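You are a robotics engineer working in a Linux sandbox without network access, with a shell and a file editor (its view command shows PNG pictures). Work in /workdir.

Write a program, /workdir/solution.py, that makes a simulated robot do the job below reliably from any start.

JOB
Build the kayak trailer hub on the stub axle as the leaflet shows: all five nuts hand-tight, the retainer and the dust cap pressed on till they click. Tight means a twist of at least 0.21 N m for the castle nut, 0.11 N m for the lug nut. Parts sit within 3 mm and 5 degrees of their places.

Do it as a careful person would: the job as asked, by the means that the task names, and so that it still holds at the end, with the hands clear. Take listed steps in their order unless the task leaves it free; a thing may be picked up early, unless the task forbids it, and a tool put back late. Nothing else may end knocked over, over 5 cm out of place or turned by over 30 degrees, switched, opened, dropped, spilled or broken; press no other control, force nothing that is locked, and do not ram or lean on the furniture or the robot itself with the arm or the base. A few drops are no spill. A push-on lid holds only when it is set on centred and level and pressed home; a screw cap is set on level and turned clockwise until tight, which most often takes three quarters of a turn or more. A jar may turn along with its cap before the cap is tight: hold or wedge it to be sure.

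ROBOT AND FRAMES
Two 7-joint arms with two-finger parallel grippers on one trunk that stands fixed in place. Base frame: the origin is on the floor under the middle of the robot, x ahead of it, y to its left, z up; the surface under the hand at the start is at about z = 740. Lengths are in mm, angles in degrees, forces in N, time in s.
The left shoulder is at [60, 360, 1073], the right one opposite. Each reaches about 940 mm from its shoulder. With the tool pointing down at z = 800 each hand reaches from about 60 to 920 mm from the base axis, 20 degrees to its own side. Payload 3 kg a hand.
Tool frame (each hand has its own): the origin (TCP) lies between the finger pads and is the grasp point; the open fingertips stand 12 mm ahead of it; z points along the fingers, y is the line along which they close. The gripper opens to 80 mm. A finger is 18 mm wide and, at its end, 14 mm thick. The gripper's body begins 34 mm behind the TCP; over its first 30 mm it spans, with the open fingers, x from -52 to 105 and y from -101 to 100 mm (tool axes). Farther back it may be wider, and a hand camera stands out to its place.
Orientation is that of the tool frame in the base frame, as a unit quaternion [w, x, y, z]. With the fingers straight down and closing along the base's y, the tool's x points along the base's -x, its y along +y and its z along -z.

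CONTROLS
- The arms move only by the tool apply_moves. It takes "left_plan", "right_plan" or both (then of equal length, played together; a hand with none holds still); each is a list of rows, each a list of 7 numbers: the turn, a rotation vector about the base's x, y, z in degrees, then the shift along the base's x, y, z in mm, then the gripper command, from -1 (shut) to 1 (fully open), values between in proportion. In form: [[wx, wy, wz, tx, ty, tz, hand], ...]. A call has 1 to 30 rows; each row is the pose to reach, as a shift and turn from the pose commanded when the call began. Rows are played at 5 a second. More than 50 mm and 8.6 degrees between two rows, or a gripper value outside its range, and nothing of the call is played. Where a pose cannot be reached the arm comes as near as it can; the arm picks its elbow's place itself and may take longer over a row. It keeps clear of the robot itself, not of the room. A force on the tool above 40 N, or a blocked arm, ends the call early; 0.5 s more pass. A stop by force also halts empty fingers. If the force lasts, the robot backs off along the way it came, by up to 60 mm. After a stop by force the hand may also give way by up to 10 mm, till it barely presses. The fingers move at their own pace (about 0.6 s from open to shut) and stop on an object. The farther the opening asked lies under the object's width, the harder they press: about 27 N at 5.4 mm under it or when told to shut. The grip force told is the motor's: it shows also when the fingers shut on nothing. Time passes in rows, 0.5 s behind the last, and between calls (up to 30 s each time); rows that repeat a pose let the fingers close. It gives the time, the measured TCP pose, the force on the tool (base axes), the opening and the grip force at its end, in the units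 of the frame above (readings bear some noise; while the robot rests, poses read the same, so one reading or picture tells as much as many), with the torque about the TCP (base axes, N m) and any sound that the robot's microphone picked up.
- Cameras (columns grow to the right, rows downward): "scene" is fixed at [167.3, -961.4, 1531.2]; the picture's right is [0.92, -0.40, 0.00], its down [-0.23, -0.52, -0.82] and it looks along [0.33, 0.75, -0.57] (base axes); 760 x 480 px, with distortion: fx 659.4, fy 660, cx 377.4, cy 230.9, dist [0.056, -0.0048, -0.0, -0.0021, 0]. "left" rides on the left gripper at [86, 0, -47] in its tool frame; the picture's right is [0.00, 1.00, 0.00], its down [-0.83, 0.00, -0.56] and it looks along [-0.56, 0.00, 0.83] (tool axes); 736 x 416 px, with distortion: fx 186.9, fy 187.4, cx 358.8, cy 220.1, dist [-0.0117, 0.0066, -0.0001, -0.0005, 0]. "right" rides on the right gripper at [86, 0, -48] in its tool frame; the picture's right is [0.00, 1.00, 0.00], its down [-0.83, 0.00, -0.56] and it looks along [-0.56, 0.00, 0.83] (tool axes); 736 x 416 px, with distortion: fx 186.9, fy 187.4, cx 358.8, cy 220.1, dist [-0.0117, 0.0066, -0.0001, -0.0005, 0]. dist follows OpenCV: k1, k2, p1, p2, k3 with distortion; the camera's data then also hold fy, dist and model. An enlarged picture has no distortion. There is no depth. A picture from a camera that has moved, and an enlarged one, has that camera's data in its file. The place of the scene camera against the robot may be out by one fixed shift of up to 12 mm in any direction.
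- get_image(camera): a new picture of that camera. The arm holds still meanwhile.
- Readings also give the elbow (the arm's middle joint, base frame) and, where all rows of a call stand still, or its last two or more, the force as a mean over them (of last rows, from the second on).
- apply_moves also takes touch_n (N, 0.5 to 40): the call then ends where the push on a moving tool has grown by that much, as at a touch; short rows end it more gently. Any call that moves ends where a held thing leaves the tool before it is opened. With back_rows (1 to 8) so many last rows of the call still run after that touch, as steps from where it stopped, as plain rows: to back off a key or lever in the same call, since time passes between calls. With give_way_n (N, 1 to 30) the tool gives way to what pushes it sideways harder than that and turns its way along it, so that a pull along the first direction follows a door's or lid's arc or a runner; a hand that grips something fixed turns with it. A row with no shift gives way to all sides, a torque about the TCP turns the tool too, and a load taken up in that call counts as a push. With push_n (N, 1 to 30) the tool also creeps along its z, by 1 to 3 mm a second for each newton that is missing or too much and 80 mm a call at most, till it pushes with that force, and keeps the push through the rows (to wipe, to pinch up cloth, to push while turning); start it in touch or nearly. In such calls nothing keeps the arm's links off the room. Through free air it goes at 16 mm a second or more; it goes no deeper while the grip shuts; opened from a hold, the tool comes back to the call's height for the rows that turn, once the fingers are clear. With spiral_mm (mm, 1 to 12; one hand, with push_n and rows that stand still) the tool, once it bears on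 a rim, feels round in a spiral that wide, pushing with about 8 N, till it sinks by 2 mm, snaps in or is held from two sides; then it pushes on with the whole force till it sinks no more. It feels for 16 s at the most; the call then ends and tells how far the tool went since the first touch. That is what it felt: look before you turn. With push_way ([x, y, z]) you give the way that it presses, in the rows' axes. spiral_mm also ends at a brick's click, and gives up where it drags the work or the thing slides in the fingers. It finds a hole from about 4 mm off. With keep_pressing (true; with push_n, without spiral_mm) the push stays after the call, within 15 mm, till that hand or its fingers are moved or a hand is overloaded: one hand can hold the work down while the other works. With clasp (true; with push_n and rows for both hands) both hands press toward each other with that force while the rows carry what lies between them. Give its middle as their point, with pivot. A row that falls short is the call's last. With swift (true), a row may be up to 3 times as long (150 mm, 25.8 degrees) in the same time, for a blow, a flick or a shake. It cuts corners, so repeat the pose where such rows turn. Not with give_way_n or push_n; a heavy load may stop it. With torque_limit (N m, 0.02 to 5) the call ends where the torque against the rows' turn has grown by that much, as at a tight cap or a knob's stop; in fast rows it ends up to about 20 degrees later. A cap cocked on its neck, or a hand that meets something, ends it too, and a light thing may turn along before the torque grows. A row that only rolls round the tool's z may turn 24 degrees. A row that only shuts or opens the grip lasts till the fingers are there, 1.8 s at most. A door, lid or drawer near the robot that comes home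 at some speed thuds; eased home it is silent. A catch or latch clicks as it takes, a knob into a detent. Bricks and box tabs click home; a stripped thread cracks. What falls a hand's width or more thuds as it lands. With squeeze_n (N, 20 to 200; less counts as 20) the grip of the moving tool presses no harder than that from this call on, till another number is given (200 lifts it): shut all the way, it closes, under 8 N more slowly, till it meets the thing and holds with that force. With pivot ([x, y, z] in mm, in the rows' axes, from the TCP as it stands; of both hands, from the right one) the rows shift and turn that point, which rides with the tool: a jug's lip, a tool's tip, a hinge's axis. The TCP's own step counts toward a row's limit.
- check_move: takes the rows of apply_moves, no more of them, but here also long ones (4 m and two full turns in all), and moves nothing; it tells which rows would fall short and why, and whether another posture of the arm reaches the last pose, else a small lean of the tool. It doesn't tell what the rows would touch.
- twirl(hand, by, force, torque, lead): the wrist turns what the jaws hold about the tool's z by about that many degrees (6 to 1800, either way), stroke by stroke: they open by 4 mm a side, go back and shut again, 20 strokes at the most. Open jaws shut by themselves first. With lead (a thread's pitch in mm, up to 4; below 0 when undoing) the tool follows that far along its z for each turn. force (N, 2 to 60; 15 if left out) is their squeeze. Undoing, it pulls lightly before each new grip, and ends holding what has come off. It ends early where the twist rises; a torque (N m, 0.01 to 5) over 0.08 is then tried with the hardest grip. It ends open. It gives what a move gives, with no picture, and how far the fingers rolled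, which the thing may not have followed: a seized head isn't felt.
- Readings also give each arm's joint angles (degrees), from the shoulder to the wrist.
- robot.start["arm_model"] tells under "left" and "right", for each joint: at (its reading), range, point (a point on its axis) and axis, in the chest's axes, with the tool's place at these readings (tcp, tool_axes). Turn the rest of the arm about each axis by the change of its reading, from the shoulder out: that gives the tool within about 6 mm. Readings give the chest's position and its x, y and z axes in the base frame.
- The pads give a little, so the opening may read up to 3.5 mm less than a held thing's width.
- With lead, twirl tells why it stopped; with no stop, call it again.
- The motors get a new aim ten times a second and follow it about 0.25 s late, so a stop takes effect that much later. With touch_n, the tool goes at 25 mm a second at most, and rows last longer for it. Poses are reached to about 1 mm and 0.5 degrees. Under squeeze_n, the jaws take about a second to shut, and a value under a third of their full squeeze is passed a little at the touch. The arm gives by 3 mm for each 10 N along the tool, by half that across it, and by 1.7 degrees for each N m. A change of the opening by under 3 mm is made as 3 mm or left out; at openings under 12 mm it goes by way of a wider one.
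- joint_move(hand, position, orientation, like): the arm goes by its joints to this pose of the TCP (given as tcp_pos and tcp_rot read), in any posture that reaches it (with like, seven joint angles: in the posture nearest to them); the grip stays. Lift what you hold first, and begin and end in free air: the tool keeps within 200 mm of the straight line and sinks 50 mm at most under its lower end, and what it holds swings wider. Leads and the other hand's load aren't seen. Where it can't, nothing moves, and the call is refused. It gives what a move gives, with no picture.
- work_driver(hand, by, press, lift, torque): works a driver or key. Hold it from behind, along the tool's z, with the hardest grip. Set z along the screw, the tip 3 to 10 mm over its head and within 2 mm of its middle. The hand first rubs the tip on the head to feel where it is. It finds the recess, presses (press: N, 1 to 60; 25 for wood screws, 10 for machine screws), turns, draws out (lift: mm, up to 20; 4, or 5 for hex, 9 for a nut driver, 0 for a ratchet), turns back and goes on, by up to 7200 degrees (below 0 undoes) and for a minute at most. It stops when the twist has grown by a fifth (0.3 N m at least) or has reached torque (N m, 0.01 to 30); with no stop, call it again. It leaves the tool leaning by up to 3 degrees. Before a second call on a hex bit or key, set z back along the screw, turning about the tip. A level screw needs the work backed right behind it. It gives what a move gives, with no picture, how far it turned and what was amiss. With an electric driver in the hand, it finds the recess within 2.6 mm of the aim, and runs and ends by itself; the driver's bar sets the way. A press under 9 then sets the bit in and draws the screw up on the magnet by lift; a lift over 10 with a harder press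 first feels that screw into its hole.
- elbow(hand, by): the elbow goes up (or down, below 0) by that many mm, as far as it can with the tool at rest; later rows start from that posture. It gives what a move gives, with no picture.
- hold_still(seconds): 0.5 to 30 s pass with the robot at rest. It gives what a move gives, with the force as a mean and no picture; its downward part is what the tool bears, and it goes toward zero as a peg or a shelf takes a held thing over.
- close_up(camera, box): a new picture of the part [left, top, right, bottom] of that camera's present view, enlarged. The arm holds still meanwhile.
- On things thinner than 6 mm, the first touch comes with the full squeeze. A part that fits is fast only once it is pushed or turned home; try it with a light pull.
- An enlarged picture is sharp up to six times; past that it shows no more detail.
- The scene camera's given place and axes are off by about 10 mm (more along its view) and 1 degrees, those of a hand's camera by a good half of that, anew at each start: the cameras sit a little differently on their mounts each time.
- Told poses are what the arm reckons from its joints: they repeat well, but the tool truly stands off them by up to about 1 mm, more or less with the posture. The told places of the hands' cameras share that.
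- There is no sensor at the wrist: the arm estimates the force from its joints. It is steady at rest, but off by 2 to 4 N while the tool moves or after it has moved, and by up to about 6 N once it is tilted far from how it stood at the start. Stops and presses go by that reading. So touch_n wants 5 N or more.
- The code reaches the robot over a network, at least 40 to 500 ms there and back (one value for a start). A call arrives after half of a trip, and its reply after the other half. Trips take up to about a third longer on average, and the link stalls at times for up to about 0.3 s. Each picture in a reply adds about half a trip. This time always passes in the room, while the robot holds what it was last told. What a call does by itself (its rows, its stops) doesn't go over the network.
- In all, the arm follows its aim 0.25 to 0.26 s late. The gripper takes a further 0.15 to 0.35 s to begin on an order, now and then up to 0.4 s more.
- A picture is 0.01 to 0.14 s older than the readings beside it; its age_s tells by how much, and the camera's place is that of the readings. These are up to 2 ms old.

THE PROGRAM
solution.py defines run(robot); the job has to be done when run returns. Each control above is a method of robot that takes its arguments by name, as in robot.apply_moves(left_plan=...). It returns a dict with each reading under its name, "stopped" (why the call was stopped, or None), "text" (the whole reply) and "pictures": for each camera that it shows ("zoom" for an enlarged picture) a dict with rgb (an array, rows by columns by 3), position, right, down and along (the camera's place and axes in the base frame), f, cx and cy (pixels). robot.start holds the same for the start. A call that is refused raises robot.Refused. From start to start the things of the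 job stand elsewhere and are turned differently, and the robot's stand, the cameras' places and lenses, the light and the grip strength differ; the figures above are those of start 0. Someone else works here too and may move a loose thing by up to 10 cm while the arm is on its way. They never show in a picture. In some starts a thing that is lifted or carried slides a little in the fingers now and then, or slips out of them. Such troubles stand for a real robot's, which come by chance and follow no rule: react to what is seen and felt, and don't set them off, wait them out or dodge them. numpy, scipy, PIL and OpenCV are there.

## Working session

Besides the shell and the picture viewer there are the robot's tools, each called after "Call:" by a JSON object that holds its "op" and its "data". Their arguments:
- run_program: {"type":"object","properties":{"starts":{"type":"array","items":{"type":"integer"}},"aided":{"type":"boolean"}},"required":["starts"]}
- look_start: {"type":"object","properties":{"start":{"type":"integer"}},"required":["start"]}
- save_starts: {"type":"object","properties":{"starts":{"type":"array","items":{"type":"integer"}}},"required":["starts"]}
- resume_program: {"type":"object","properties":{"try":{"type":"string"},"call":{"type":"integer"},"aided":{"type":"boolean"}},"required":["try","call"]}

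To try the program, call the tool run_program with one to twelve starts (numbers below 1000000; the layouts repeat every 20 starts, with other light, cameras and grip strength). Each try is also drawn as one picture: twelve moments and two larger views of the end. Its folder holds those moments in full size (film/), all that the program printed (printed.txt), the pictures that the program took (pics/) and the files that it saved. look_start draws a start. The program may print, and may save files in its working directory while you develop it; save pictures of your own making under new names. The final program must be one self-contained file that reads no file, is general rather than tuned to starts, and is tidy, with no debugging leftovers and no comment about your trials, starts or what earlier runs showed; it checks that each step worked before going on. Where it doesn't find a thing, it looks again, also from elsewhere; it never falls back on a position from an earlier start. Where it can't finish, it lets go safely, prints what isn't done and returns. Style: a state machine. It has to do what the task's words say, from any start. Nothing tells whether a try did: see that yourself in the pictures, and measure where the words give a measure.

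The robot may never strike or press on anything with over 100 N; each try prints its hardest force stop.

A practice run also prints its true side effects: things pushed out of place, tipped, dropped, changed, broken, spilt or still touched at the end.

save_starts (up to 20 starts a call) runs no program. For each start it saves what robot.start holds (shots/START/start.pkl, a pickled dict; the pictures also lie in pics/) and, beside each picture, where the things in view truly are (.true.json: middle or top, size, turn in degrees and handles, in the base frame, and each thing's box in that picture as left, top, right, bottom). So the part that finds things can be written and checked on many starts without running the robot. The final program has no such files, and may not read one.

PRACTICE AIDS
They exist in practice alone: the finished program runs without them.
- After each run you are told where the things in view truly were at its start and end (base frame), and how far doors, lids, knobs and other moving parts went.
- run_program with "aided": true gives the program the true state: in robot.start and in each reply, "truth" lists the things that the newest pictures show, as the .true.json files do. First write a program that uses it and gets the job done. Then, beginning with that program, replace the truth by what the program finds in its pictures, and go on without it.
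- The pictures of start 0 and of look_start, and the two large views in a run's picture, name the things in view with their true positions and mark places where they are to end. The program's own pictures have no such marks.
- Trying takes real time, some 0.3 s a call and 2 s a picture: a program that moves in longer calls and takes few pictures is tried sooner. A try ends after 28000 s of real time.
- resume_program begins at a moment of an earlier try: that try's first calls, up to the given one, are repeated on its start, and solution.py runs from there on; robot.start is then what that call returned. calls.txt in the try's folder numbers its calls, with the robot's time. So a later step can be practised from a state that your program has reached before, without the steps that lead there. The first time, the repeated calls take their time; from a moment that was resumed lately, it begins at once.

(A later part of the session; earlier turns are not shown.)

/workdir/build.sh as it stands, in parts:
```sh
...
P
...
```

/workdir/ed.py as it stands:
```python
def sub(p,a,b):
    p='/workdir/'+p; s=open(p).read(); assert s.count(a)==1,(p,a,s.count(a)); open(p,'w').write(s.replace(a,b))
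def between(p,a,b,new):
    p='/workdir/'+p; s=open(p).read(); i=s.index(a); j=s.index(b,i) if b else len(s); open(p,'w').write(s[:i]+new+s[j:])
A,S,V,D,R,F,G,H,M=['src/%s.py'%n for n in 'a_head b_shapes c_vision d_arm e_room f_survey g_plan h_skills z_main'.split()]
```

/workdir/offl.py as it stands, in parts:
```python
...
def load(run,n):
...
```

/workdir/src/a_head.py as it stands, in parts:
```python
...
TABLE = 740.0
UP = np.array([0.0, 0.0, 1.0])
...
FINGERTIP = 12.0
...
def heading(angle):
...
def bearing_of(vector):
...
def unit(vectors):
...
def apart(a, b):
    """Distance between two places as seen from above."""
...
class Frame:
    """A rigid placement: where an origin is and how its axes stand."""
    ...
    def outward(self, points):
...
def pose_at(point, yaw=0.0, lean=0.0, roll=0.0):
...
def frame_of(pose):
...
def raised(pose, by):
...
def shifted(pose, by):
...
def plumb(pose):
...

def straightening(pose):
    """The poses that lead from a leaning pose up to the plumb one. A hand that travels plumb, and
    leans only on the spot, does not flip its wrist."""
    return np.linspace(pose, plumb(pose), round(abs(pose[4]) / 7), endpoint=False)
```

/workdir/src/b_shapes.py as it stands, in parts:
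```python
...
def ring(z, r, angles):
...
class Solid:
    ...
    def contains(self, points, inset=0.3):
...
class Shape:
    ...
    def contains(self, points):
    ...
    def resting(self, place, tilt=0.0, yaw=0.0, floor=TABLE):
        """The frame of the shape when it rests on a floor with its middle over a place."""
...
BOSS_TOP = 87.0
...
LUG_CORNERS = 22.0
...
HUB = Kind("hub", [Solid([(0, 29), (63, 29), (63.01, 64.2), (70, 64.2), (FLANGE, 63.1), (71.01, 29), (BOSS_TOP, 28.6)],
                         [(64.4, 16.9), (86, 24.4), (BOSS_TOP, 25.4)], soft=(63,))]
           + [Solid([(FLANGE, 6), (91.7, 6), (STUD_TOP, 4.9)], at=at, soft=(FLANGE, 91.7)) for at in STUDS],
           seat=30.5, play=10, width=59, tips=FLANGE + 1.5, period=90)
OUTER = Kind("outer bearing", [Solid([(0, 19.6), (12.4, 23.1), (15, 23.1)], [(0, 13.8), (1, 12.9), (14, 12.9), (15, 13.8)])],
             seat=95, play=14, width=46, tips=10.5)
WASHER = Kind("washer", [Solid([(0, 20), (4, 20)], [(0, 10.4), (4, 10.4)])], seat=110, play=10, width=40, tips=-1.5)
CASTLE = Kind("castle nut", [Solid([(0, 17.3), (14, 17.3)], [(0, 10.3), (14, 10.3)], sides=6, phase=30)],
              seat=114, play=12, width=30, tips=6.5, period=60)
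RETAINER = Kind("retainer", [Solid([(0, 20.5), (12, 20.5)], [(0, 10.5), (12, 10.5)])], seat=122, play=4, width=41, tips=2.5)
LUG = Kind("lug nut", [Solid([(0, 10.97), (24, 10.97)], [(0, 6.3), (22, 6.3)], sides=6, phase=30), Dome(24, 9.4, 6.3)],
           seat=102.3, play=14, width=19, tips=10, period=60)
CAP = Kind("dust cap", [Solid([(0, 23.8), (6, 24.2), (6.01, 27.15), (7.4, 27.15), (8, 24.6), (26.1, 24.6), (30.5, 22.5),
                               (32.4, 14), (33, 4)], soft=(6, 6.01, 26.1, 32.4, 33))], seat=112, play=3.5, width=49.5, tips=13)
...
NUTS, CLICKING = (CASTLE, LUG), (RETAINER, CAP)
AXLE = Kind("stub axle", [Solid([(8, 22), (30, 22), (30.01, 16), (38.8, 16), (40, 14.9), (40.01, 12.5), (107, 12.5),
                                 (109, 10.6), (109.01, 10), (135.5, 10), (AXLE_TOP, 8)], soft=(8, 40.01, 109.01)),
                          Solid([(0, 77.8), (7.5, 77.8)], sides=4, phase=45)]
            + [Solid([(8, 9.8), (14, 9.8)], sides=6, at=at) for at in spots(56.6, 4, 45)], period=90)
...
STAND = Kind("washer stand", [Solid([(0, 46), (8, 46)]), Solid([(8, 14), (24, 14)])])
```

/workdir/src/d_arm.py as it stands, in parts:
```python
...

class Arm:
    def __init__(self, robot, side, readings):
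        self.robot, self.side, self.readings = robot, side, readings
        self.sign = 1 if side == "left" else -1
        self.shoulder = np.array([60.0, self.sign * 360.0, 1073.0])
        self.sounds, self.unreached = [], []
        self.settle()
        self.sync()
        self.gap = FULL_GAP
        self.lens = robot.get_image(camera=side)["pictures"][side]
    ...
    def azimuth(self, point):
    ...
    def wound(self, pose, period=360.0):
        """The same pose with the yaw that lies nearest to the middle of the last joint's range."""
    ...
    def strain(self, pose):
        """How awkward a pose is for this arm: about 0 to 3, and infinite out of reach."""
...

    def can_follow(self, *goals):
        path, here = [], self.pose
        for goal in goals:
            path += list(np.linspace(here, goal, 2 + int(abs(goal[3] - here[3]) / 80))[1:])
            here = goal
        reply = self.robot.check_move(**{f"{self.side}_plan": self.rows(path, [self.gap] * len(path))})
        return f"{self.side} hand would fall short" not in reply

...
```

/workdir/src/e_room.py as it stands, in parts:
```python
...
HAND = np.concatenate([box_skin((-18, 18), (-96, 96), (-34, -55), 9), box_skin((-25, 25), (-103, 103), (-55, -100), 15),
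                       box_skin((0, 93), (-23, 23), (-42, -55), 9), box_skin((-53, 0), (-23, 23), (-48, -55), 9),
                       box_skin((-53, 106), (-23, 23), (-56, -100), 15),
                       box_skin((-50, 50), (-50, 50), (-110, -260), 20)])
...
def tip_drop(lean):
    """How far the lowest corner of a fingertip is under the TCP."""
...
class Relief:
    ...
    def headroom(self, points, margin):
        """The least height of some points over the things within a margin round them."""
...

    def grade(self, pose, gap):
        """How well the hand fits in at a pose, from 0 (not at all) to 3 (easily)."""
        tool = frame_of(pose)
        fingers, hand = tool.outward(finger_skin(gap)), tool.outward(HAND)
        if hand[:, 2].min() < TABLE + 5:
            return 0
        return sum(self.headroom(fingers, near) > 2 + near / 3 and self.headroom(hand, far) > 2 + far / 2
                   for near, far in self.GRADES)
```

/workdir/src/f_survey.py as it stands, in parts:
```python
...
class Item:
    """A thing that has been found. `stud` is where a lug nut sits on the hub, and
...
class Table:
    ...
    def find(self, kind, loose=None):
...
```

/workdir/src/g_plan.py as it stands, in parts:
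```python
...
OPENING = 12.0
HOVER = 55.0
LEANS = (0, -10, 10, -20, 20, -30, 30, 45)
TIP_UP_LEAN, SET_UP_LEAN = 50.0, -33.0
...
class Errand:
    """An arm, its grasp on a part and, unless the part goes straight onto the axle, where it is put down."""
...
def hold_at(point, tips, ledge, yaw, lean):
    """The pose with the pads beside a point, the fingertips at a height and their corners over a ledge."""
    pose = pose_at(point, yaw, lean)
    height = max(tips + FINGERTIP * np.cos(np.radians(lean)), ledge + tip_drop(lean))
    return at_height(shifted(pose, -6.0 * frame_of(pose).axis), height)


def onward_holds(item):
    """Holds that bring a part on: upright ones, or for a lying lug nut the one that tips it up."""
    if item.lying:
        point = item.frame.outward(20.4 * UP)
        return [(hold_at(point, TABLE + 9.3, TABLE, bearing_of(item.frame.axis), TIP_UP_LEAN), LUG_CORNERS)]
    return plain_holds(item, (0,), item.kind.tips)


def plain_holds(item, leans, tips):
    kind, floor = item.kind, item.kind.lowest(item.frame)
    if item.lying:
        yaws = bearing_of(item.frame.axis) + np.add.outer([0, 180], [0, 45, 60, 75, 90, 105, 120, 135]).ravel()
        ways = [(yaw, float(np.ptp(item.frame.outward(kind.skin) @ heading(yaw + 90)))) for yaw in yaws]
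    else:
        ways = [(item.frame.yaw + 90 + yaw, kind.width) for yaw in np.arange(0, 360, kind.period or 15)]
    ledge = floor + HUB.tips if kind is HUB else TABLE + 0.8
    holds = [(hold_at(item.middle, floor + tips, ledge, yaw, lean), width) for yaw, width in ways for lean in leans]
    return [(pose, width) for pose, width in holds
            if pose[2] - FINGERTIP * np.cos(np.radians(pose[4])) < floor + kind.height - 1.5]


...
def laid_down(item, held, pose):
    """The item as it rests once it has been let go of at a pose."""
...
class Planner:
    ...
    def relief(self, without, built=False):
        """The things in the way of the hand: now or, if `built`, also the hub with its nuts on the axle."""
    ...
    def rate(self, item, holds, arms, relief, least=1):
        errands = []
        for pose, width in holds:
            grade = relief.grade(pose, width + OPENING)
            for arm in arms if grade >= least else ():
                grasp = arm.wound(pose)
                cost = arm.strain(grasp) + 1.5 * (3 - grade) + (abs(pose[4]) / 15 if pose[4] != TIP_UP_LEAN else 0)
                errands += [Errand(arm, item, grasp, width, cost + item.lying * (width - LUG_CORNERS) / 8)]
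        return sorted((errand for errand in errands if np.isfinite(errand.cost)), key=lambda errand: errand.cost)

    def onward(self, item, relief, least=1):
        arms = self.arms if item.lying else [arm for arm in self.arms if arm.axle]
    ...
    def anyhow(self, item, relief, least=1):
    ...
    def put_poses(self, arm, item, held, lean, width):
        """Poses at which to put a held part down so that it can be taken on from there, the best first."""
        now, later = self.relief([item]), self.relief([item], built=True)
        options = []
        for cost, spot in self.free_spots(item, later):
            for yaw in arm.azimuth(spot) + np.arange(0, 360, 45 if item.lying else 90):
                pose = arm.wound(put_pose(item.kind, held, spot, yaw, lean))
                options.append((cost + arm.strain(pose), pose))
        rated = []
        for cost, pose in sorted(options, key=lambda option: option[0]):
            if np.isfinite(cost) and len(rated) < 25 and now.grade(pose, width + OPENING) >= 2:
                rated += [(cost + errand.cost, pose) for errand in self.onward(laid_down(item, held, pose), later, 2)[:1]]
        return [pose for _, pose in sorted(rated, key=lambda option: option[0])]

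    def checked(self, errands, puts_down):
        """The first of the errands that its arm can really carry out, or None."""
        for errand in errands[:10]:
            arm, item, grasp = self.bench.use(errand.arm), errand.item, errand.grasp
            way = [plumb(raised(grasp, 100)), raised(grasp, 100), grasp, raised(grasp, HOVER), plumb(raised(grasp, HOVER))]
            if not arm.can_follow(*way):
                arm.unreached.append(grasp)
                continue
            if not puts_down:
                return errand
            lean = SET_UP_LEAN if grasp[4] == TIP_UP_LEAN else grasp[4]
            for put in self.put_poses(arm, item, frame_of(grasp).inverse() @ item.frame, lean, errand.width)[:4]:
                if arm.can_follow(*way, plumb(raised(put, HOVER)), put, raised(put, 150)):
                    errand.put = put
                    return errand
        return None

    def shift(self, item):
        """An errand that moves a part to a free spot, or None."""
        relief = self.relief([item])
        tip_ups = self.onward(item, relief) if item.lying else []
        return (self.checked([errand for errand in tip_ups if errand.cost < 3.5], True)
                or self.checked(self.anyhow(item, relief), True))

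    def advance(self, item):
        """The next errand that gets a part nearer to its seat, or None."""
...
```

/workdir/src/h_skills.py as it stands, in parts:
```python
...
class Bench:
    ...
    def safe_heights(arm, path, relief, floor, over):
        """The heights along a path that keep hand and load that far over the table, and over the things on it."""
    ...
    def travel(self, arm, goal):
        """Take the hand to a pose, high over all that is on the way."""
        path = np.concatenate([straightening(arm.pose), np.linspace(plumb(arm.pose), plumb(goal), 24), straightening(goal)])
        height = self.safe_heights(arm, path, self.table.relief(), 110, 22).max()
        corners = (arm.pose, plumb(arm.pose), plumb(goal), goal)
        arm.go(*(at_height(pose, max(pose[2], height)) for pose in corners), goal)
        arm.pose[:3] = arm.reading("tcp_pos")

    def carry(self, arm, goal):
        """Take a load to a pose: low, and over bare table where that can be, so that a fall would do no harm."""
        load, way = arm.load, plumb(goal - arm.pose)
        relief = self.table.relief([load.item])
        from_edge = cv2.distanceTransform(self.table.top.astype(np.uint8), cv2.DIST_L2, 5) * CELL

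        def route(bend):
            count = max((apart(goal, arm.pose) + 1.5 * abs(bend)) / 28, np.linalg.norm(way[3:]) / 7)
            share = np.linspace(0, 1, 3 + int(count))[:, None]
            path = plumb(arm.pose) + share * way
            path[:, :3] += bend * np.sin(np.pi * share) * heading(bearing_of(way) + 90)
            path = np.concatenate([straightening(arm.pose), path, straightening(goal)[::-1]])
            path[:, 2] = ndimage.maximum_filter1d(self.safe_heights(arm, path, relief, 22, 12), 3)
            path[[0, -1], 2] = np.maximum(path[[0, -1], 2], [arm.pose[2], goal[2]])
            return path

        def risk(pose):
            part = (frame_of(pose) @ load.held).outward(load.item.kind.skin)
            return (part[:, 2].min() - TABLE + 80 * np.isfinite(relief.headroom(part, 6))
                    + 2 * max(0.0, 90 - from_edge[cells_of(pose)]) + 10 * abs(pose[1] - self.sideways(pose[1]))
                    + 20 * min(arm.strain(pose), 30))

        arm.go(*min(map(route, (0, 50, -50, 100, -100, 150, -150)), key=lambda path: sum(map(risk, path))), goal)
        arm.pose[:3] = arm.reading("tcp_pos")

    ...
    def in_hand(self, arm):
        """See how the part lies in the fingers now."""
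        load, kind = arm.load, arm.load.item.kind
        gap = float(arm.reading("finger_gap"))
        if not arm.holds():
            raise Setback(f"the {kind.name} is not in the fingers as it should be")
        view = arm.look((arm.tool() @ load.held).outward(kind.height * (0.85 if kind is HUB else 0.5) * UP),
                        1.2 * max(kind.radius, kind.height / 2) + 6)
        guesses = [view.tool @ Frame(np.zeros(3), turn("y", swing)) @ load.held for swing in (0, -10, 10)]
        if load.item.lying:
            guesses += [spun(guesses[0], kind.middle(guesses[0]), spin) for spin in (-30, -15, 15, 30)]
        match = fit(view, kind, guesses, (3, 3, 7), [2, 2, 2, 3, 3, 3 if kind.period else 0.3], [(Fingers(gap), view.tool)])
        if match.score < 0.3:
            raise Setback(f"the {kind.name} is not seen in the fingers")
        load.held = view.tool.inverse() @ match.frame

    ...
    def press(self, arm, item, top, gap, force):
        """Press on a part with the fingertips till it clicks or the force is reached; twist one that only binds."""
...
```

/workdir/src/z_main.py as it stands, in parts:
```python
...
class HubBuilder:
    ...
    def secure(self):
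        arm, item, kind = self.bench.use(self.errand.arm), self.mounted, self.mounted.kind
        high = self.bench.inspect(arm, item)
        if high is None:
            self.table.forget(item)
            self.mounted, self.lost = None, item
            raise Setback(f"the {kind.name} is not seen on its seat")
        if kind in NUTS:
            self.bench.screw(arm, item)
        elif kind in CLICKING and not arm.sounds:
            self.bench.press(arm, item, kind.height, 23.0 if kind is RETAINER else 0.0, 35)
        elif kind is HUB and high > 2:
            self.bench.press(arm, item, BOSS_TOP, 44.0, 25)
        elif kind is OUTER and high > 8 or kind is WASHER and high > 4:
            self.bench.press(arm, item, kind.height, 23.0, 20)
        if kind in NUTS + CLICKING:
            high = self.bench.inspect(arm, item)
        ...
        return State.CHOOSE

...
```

View /tmp/m.png

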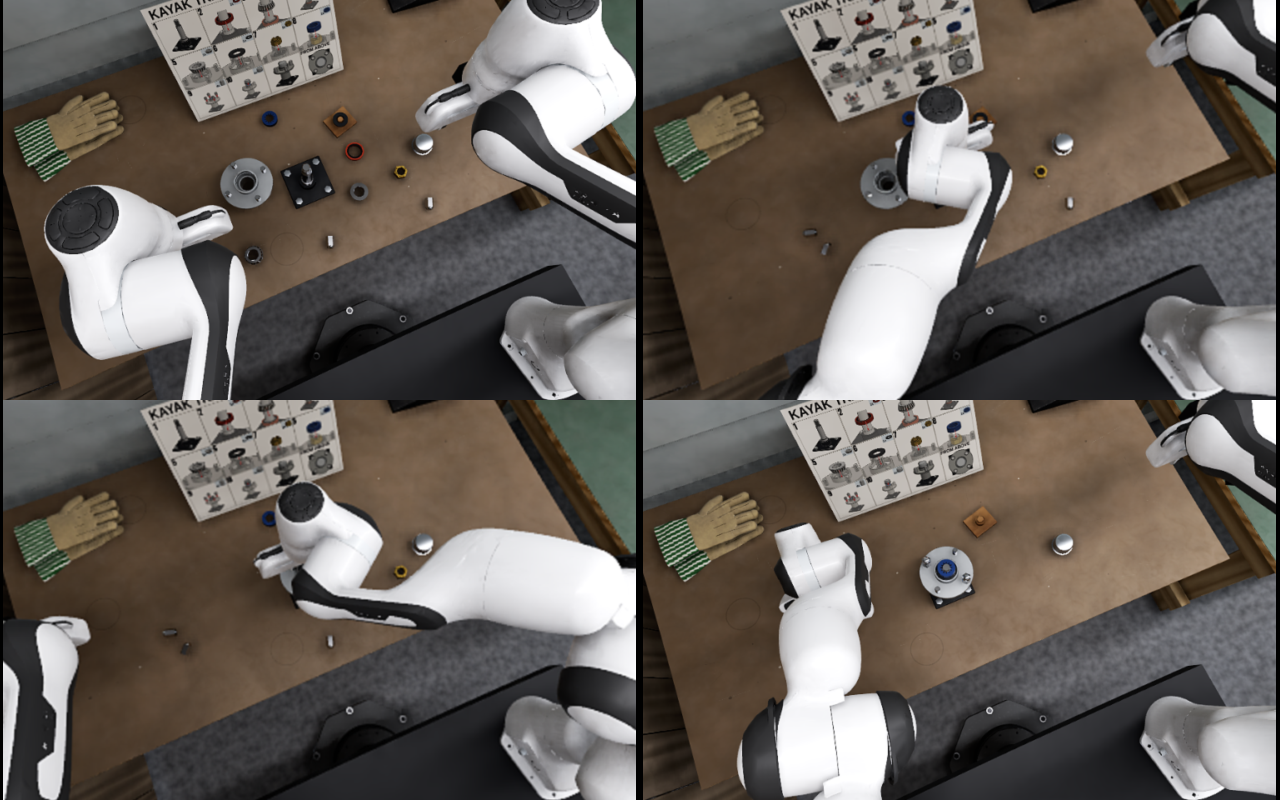

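```bash
cd /workdir; python3 - <<'E'
from ed import *
# wrist model + station
sub(D,'''class Arm:
    def __init__(self, robot, side, readings):''','''WRIST = np.concatenate([ring(inward, 55, np.linspace(0, 2 * np.pi, 18, endpoint=False))
                        for inward in np.linspace(-56, 130, 11)])[:, [0, 2, 1]] - [88, 0, 207]


class Arm:
    def __init__(self, robot, side, readings):''')
sub(D,'''    def can_follow(self, *goals):''','''    def wrist_skin(self, pose):
        """Points round the wrist, which stands off the tool's axis and bulges to the arm's inner side."""
        axis = frame_of(pose).axis
        right = unit(np.cross(axis, heading(self.azimuth(pose)) - 0.7 * UP))
        return Frame(pose[:3], np.stack([np.cross(right, axis), self.sign * right, axis], 1)).outward(WRIST)

    def station(self, pose):
        """The plumb pose from which the hand leans over to a pose: on the spot, or as near as the arm
        reaches. A hand that travels plumb does not flip its wrist."""
        beyond = max(0.0, apart(pose, self.shoulder) - 765) if abs(pose[4]) > 3 else 0.0
        return shifted(plumb(pose), -beyond * heading(self.azimuth(pose)))

    def straightening(self, pose):
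        """The poses that lead from a leaning pose to its station."""
        return np.linspace(pose, self.station(pose), round(abs(pose[4]) / 7), endpoint=False)

    def can_follow(self, *goals):''')
between(A,'\n\ndef straightening(pose):',None,'')
sub(H,'''        path = np.concatenate([straightening(arm.pose), np.linspace(plumb(arm.pose), plumb(goal), 24), straightening(goal)])
        height = self.safe_heights(arm, path, self.table.relief(), 110, 22).max()
        corners = (arm.pose, plumb(arm.pose), plumb(goal), goal)
''','''        corners = (arm.pose, arm.station(arm.pose), arm.station(goal), goal)
        path = np.concatenate([arm.straightening(arm.pose), np.linspace(*corners[1:3], 24), arm.straightening(goal)])
        height = self.safe_heights(arm, path, self.table.relief(), 110, 22).max()
''')
sub(H,'''        load, way = arm.load, plumb(goal - arm.pose)''','''        load, way = arm.load, arm.station(goal) - arm.station(arm.pose)''')
sub(H,'''            path = plumb(arm.pose) + share * way''','''            path = arm.station(arm.pose) + share * way''')
sub(H,'''[straightening(arm.pose), path, straightening(goal)[::-1]]''','''[arm.straightening(arm.pose), path, arm.straightening(goal)[::-1]]''')
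sub(G,'''            way = [plumb(raised(grasp, 100)), raised(grasp, 100), grasp, raised(grasp, HOVER), plumb(raised(grasp, HOVER))]
''','''            high, hover = raised(grasp, 100), raised(grasp, HOVER)
            way = [arm.station(high), high, grasp, hover, arm.station(hover)]
''')
sub(G,'plumb(raised(put, HOVER)), put','arm.station(raised(put, HOVER)), put')
sub(R,'''    def grade(self, pose, gap):''','''    def clears(self, points):
        return points[:, 2].min() > TABLE + 25 and self.headroom(points, 12) > 5

    def grade(self, pose, gap):''')
sub(G,'''                cost = arm.strain(grasp) + 1.5 * (3 - grade) + (abs(pose[4]) / 15 if pose[4] != TIP_UP_LEAN else 0)
                errands += [Errand(arm, item, grasp, width, cost + item.lying * (width - LUG_CORNERS) / 8)]
        return sorted((errand for errand in errands if np.isfinite(errand.cost)), key=lambda errand: errand.cost)
''','''                cost = arm.strain(grasp) + 1.5 * (3 - grade) + (abs(pose[4]) / 15 if pose[4] != TIP_UP_LEAN else 0)
                if np.isfinite(cost) and relief.clears(arm.wrist_skin(grasp)):
                    errands.append(Errand(arm, item, grasp, width, cost + item.lying * (width - LUG_CORNERS) / 8))
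        return sorted(errands, key=lambda errand: errand.cost)
''')
sub(G,'''            if np.isfinite(cost) and len(rated) < 25 and now.grade(pose, width + OPENING) >= 2:
                rated += [(cost + errand.cost, pose) for errand in self.onward(laid_down(item, held, pose), later, 2)[:1]]
''','''            if np.isinf(cost) or len(rated) == 25:
                break
            if now.grade(pose, width + OPENING) >= 2 and now.clears(arm.wrist_skin(pose)):
                errands = self.onward(laid_down(item, held, pose), later, 2)
                rated += [(cost + errand.cost, pose) for errand in errands[:1] if errand.cost < EASY - 0.7]
''')
sub(G,'errand.cost < 3.5','errand.cost < EASY')
sub(G,'''LEANS = (0, -10, 10, -20, 20, -30, 30, 45)''','''EASY = 3.5
LEANS = (0, -10, 10, -15, -20, 20, -27, 30, -33, 45, 52)''')
sub(G,'''    """The pose with the pads beside a point, the fingertips at a height and their corners over a ledge."""
    pose = pose_at(point, yaw, lean)
    height = max(tips + FINGERTIP * np.cos(np.radians(lean)), ledge + tip_drop(lean))
''','''    """The pose with the pads beside a point, the fingertips at a height and their corners over a ledge."""
    pose = pose_at(point, yaw, lean)
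    height = max(tips + FINGERTIP * np.cos(np.radians(lean)), ledge + tip_drop(lean),
                 TABLE + 6 - (HAND @ frame_of(pose).rot[2]).min())
''')
sub(H,'self.bench.press(arm, item, BOSS_TOP, 44.0, 25)','self.bench.press(arm, item, BOSS_TOP, 44.0, 20)') if False else sub(M,'BOSS_TOP, 44.0, 25)','BOSS_TOP, 44.0, 20)')
E
cat > t_.py <<'E'
from offl import *
import time
b,p=load('041_start17',416)
it=b.table.find(RETAINER)[0]; rel=p.relief([it])
L=b.arms[0]
for g in ([798,26,756,-180,30,0],[798,28,756,-45,-30,0],[798,28,756,-30,-20,0],[798,28,756,-30,-15,0]):
    print(g,rel.headroom(L.wrist_skin(np.array(g,float)),12),rel.headroom(L.wrist_skin(np.array(g,float)),2))
for e in p.anyhow(it,rel)[:12]: print(e.arm.side,e.grasp,round(e.cost,1),rel.grade(e.grasp,53))
def show(run,n,kind,near=None):
    b,p=load(run,n)
    for it in b.table.find(kind,loose=True):
        if near is None or apart(it.middle,near)<30:
            t=time.time(); e=p.advance(it)
            print(run,it.middle,it.lying,round(bearing_of(it.frame.axis)),'->',e and (e.arm.side,e.grasp,round(e.cost,1),e.put),'%.1fs'%(time.time()-t))
show('041_start17',416,RETAINER)
show('041_start26',1166,LUG)
show('041_start29',1030,LUG)
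# hold heights for leans
for lean in LEANS+(50,): print(lean, hold_at(np.zeros(3),TABLE+2,TABLE+.8,0,lean)[2]-TABLE, end='; ')
E
python3 t_.py
```

```text
[798, 26, 756, -180, 30, 0] -70.06840857053203 -59.60206182980937
[798, 28, 756, -45, -30, 0] -1.7288171903645662 2.8658894011450684
[798, 28, 756, -30, -20, 0] -7.166119967755776 0.32999287445431946
[798, 28, 756, -30, -15, 0] 5.607379686492095 13.711113872199348
left [799.7  27.1 754.7 -30.  -15.    0. ] 1.9 3
left [799.9  27.4 754.7 -45.  -15.    0. ] 5.1 1
left [799.6  27.8 755.2 -45.  -20.    0. ] 5.3 1
right [799.6  24.9 755.2  45.  -20.    0. ] 5.7 1
041_start17 [801.   26.3 746. ] False 141 -> ('left', array([799.7,  27.1, 754.7, -30. , -15. ,   0. ]), np.float64(1.9), array([738.5, 150.5, 755.4, -17.2, -15. ,   0. ])) 0.5s
041_start26 [ 576.9 -135.5  755.1] False -144 -> ('right', array([ 578. , -140.1,  758.2,  -77. ,   52. ,    0. ]), np.float64(12.4), array([ 564.7, -269.2,  758.9,   10.2,   52. ,    0. ])) 0.3s
041_start29 [619.3 390.  749.5] True -177 -> ('left', array([619.3, 390. , 754. ,   2.9,   0. ,   0. ]), np.float64(-0.0), array([ 620. ,  390. ,  754.7, -131.9,    0. ,    0. ])) 0.4s
041_start29 [ 556.1 -259.3  749.5] True -70 -> ('right', array([ 556.1, -259.3,  754. ,  109.6,    0. ,    0. ]), np.float64(0.4), array([ 560. , -270. ,  754.7,  145.2,    0. ,    0. ])) 0.5s
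041_start29 [511.9 151.7 749.5] True -11 -> ('left', array([511.9, 151.7, 754. , -11.4,   0. ,   0. ]), np.float64(0.0), array([530. , 270. , 754.7, -10.8,   0. ,   0. ])) 0.3s
041_start29 [ 627.3 -170.2  749.5] True -59 -> ('right', array([ 627.3, -170.2,  754. ,  121.2,    0. ,    0. ]), np.float64(0.4), array([ 620. , -330. ,  754.7,  138.1,    0. ,    0. ])) 0.5s
0 14.0; -10 14.180526635148794; 10 14.180526635148794; -15 14.720481321391503; -20 15.1544927393619; 20 15.1544927393619; -27 15.577992787916287; 30 15.692304845413219; -33 21.427266402689725; 45 15.649242404917459; 52 18.212819125524675; 50 15.746550220351992; 
```

```bash
cd /workdir; cat > t_.py <<'E'
from offl import *
b,p=load('041_start26',1166)
it=[i for i in b.table.find(LUG,loose=True) if apart(i.middle,(577,-135))<20][0]
rel=p.relief([it])
for pose,w in plain_holds(it,LEANS,10):
    if rel.grade(pose,w+12): print(pose,rel.grade(pose,w+12),[(round(min(99,a.strain(a.wound(pose))),1),round(a.wrist_skin(pose)[:,2].min()-TABLE)) for a in b.arms])
b,p=load('041_start29',1030)
for it in b.table.find(LUG,loose=True):
    rel=p.relief([it])
    for pose,w in onward_holds(it): print(pose,rel.grade(pose,w+12),[(round(min(99,a.strain(a.wound(pose))),1),round(a.wrist_skin(pose)[:,2].min()-TABLE),round(min(999,rel.headroom(a.wrist_skin(pose),12)))) for a in b.arms])
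import re
for f in sorted(glob.glob('runs/0[34][189]*/trace.txt')):
    for l in open(f):
        m=re.match(r'CHOOSE lug nut (\w+) \[(.*?)\] cost (\S+) put \[(.*?)\]',l)
        if m:
            g=np.array(m[2].split(),float); a=b.arms[m[1]=='right']
            if g[4]==50:
                h=a.wrist_skin(g)[:,2].min()-TABLE; h2=a.wrist_skin(np.array(m[4].split(),float))[:,2].min()-TABLE
                if min(h,h2)<60: print(f[5:16],m[1],g,round(g[3]-a.azimuth(g)),m[3],round(h),round(h2))
E
python3 t_.py
```

```text
[ 578.  -140.1  758.2  283.    52.     0. ] 1 [(99, 109), (np.float64(6.0), 96)]
[ 609.4  389.5  757.  -177.1   50.     0. ] 3 [(np.float64(3.8), 27, 999), (99, 27, 999)]
[ 559.4 -268.6  757.   -70.4   50.     0. ] 3 [(99, 134, 999), (np.float64(4.0), 109, 999)]
[521.6 149.8 757.  -11.4  50.    0. ] 0 [(np.float64(1.1), 154, 43), (99, 122, -16)]
[ 632.4 -178.6  757.   -58.8   50.     0. ] 1 [(99, 139, 999), (np.float64(3.6), 111, 999)]
038_start11 left [ 431.  113.  757. -128.   50.    0.] -94 1.9 50 98
038_start11 left [ 429. -118.  757. -193.   50.    0.] -141 2.1 20 98
038_start11 right [ 595. -329.  757.  138.   50.    0.] 135 1.7 23 98
038_start11 right [549. 213. 757. 163.  50.   0.] 113 3.0 38 99
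038_start13 right [ 580. -116.  757.  159.   50.    0.] 134 1.7 24 98
038_start13 left [ 491.  444.  757. -101.   50.    0.] -112 2.4 39 99
038_start13 right [ 550. -146.  757.  158.   50.    0.] 134 1.7 24 98
038_start13 right [ 532. -125.  757.  112.   50.    0.] 86 1.9 57 98
038_start14 right [489. 185. 757. 159.  50.   0.] 107 2.8 42 99
038_start16 left [ 414.  234.  757. -125.   50.    0.] -105 2.9 43 98
038_start19 left [ 581.  293.  757. -142.   50.    0.] -135 1.7 23 99
038_start19 right [490. -33. 757. 188.  50.   0.] 151 1.5 12 99
038_start4/ left [ 559.  392.  757. -109.   50.    0.] -113 1.9 38 99
038_start4/ left [ 345. -171.  757. -201.   50.    0.] -139 2.4 20 98
038_start4/ right [ 505. -156.  757.  149.   50.    0.] 124 2.0 30 98
038_start7/ right [410.  58. 757. 184.  50.   0.] 134 2.0 24 98
038_start7/ left [ 551.  294.  757. -142.   50.    0.] -134 2.0 24 99
038_start7/ left [ 594.  268.  757. -134.   50.    0.] -124 1.8 30 98
038_start8/ left [ 430.   -4.  757. -163.   50.    0.] -118 1.9 34 98
038_start8/ right [ 526. -530.  757.  114.   50.    0.] 134 2.0 24 98
039_start18 left [ 403.   23.  757. -133.   50.    0.] -89 1.9 55 98
039_start18 right [ 583. -353.  757.  135.   50.    0.] 134 1.7 24 99
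039_start20 left [ 642.  403.  757. -144.   50.    0.] -148 1.4 14 99
039_start21 left [ 521.  293.  757. -142.   50.    0.] -134 2.3 24 99
039_start22 right [493. 197. 757. 164.  50.   0.] 112 2.9 39 99
039_start22 left [ 719. -112.  757. -168.   50.    0.] -132 2.7 25 98
039_start23 right [328.  72. 757. 203.  50.   0.] 145 2.1 17 98
039_start23 right [ 590. -350.  757.   90.   50.    0.] 89 1.9 54 99
039_start30 left [ 553.  383.  757. -132.   50.    0.] -135 2.0 23 99
039_start30 right [ 643. -154.  757.  161.   50.    0.] 142 3.0 19 98
039_start32 right [ 582. -323.  757.  138.   50.    0.] 134 1.7 24 98
039_start32 right [ 582. -352.  757.  135.   50.    0.] 134 1.7 24 99
039_start32 left [ 701.  234.  757. -145.   50.    0.] -134 1.7 24 97
039_start5/ right [ 582. -323.  757.  138.   50.    0.] 134 1.7 24 98
039_start5/ left [ 775.  350.  757. -141.   50.    0.] -140 1.6 20 99
039_start5/ left [ 419.  -69.  757. -159.   50.    0.] -109 2.2 41 98
039_start9/ left [ 582.  411.  757. -129.   50.    0.] -135 1.7 23 99
039_start9/ right [ 582. -323.  757.  138.   50.    0.] 134 1.7 24 98
039_start9/ right [ 700. -175.  757.  151.   50.    0.] 135 1.7 23 98
041_start17 right [ 415. -257.  757.  155.   50.    0.] 139 3.3 21 98
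041_start17 right [425.  13. 757. 159.  50.   0.] 113 1.9 38 98
041_start17 left [ 580.  234.  757. -148.   50.    0.] -134 1.7 24 98
041_start17 left [ 586.  393.  757. -132.   50.    0.] -136 1.6 23 99
041_start24 right [ 505. -156.  757.  149.   50.    0.] 124 2.0 30 98
041_start24 left [ 561.  392.  757. -109.   50.    0.] -113 1.9 38 99
041_start25 left [ 421.  -70.  757. -159.   50.    0.] -109 2.3 40 98
041_start25 left [ 777.  350.  757. -142.   50.    0.] -141 1.6 19 99
041_start26 right [ 521. -234.  757.  149.   50.    0.] 134 2.2 24 99
041_start26 right [ 522. -318.  757.  121.   50.    0.] 116 2.2 36 98
041_start26 left [ 519. -243.  757. -168.   50.    0.] -115 3.2 36 98
041_start27 right [410.  60. 757. 184.  50.   0.] 134 2.0 24 99
041_start27 right [520. 213. 757. 162.  50.   0.] 111 3.0 39 99
041_start28 left [ 428.   -3.  757. -163.   50.    0.] -118 1.9 34 98
041_start28 right [ 525. -529.  757.  113.   50.    0.] 133 2.0 25 98
041_start31 right [ 612. -352.  757.  135.   50.    0.] 134 1.7 24 99
041_start31 right [579. 213. 757. 164.  50.   0.] 116 3.3 36 99
041_start33 right [550. -87. 757. 163.  50.   0.] 134 1.7 24 98
041_start33 right [ 556. -141.  757.  113.   50.    0.] 89 1.9 54 98
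041_start33 left [ 584.  412.  757. -129.   50.    0.] -135 1.7 23 99
041_start35 right [519. 214. 757. 162.  50.   0.] 111 3.0 39 97
041_start35 left [ 519. -244.  757. -167.   50.    0.] -114 3.2 37 98
041_start35 left [ 364. -214.  757. -191.   50.    0.] -129 2.8 27 98
041_start35 left [619. 322. 757. -94.  50.   0.] -90 1.9 53 98
041_start6/ right [ 551. -264.  757.  145.   50.    0.] 134 1.9 24 98
```

```bash
cd /workdir; python3 - <<'E'
from ed import *
sub(R,'''    def clears(self, points):
        return points[:, 2].min() > TABLE + 25 and self.headroom(points, 12) > 5
''','''    def clears(self, points):
        return self.headroom(points, 12) > 5
''')
sub(G,'''    return plain_holds(item, (0,), item.kind.tips)
''','''    return [(pose, width) for pose, width in plain_holds(item, (0,), item.kind.tips) if width == item.kind.width]
''')
sub(G,'''def plain_holds(item, leans, tips):
''','''def plain_holds(item, leans, tips):
    """Holds from all round, as (pose, width); a nut may be taken askew, and then turns in the fingers."""
''')
sub(G,'''        ways = [(item.frame.yaw + 90 + yaw, kind.width) for yaw in np.arange(0, 360, kind.period or 15)]
''','''        ways = [(item.frame.yaw + 90 + yaw, kind.width * (1.08 if kind in NUTS and yaw % kind.period else 1))
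                for yaw in range(0, 360, HUB.period if kind is HUB else 15)]
''')
sub(G,'''                    errands.append(Errand(arm, item, grasp, width, cost + item.lying * (width - LUG_CORNERS) / 8))
''','''                    errands.append(Errand(arm, item, grasp, width, cost + askew))
''')
sub(G,'''            grade = relief.grade(pose, width + OPENING)
''','''            grade = relief.grade(pose, width + OPENING)
            askew = (width - LUG_CORNERS) / 8 if item.lying else width - item.kind.width
''')
sub(H,'''        if load.item.lying:
            guesses +=''','''        if load.width != kind.width:
            guesses +=''')
E
cat > t_.py <<'E'
from offl import *
import time
def show(run,n,kind,near=None):
    b,p=load(run,n)
    for it in b.table.find(kind,loose=True):
        if near is None or apart(it.middle,near)<30:
            t=time.time(); e=p.advance(it)
            print(run,it.middle,it.lying,round(bearing_of(it.frame.axis)),'->',e and (e.arm.side,e.grasp,round(e.cost,1),e.put),'%.1fs'%(time.time()-t))
show('041_start17',416,RETAINER)
show('041_start26',1166,LUG)
show('041_start29',1030,LUG)
# reach map round the built hub
b,p=load('041_start26',1166)
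ax=b.table.find(AXLE)[0].frame.pos
b.table.items=[i for i in b.table.items if not i.loose and i.kind is not STAND]
for kind,tilt in ((LUG,0),(LUG,90),(CASTLE,0),(RETAINER,0),(CAP,0),(WASHER,0),(OUTER,0)):
    out=[]
    for a in range(0,360,30):
        for r in range(70,200,6):
            it=Item(kind,kind.resting(ax+r*heading(a),tilt,a*2.3+17))
            if AXLE.contains(b.table.find(AXLE)[0].frame.inward(it.frame.outward(kind.skin)+[0,0,1])).any(): continue
            if p.anyhow(it,p.relief([it])): break
        out.append(r)
    print(kind.name,tilt,out,flush=True)
E
time python3 t_.py
```

```text
041_start17 [801.   26.3 746. ] False 141 -> ('left', array([799.7,  27.1, 754.7, -30. , -15. ,   0. ]), np.float64(1.9), array([738.5, 150.5, 755.4, -17.2, -15. ,   0. ])) 0.5s
041_start26 [ 576.9 -135.5  755.1] False -144 -> ('right', array([ 575.9, -138.6,  761.4,   73. ,  -33. ,    0. ]), np.float64(7.8), array([ 616.8, -270.5,  762.1,    9.1,  -33. ,    0. ])) 0.3s
041_start29 [619.3 390.  749.5] True -177 -> ('left', array([619.3, 390. , 754. ,   2.9,   0. ,   0. ]), np.float64(-0.0), array([620. , 390. , 754.7,  48.1,   0. ,   0. ])) 0.3s
041_start29 [ 556.1 -259.3  749.5] True -70 -> ('right', array([ 556.1, -259.3,  754. ,  109.6,    0. ,    0. ]), np.float64(0.4), array([ 590. , -330. ,  754.7,  -41.8,    0. ,    0. ])) 0.4s
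041_start29 [511.9 151.7 749.5] True -11 -> ('left', array([511.9, 151.7, 754. , -11.4,   0. ,   0. ]), np.float64(0.0), array([530. , 270. , 754.7, -10.8,   0. ,   0. ])) 0.3s
041_start29 [ 627.3 -170.2  749.5] True -59 -> ('right', array([ 627.3, -170.2,  754. ,  121.2,    0. ,    0. ]), np.float64(0.4), array([ 710. , -180. ,  754.7,  -29.5,    0. ,    0. ])) 0.4s
lug nut 0 [100, 88, 88, 88, 88, 88, 82, 82, 88, 82, 88, 88]
lug nut 90 [100, 88, 88, 88, 88, 88, 82, 82, 94, 82, 88, 88]
castle nut 0 [100, 88, 88, 88, 88, 88, 82, 88, 88, 82, 88, 88]
retainer 0 [100, 100, 100, 100, 94, 94, 100, 94, 94, 100, 94, 100]
dust cap 0 [100, 100, 100, 88, 100, 100, 82, 100, 100, 82, 100, 100]
washer 0 [118, 118, 118, 118, 118, 118, 118, 118, 118, 118, 118, 118]
outer bearing 0 [100, 88, 88, 88, 88, 88, 82, 88, 88, 82, 88, 88]
real	0m17.989s
user	0m18.097s
sys	0m0.076s
```

```bash
cd /workdir; ./build.sh dev
```

```text
(no output)
```

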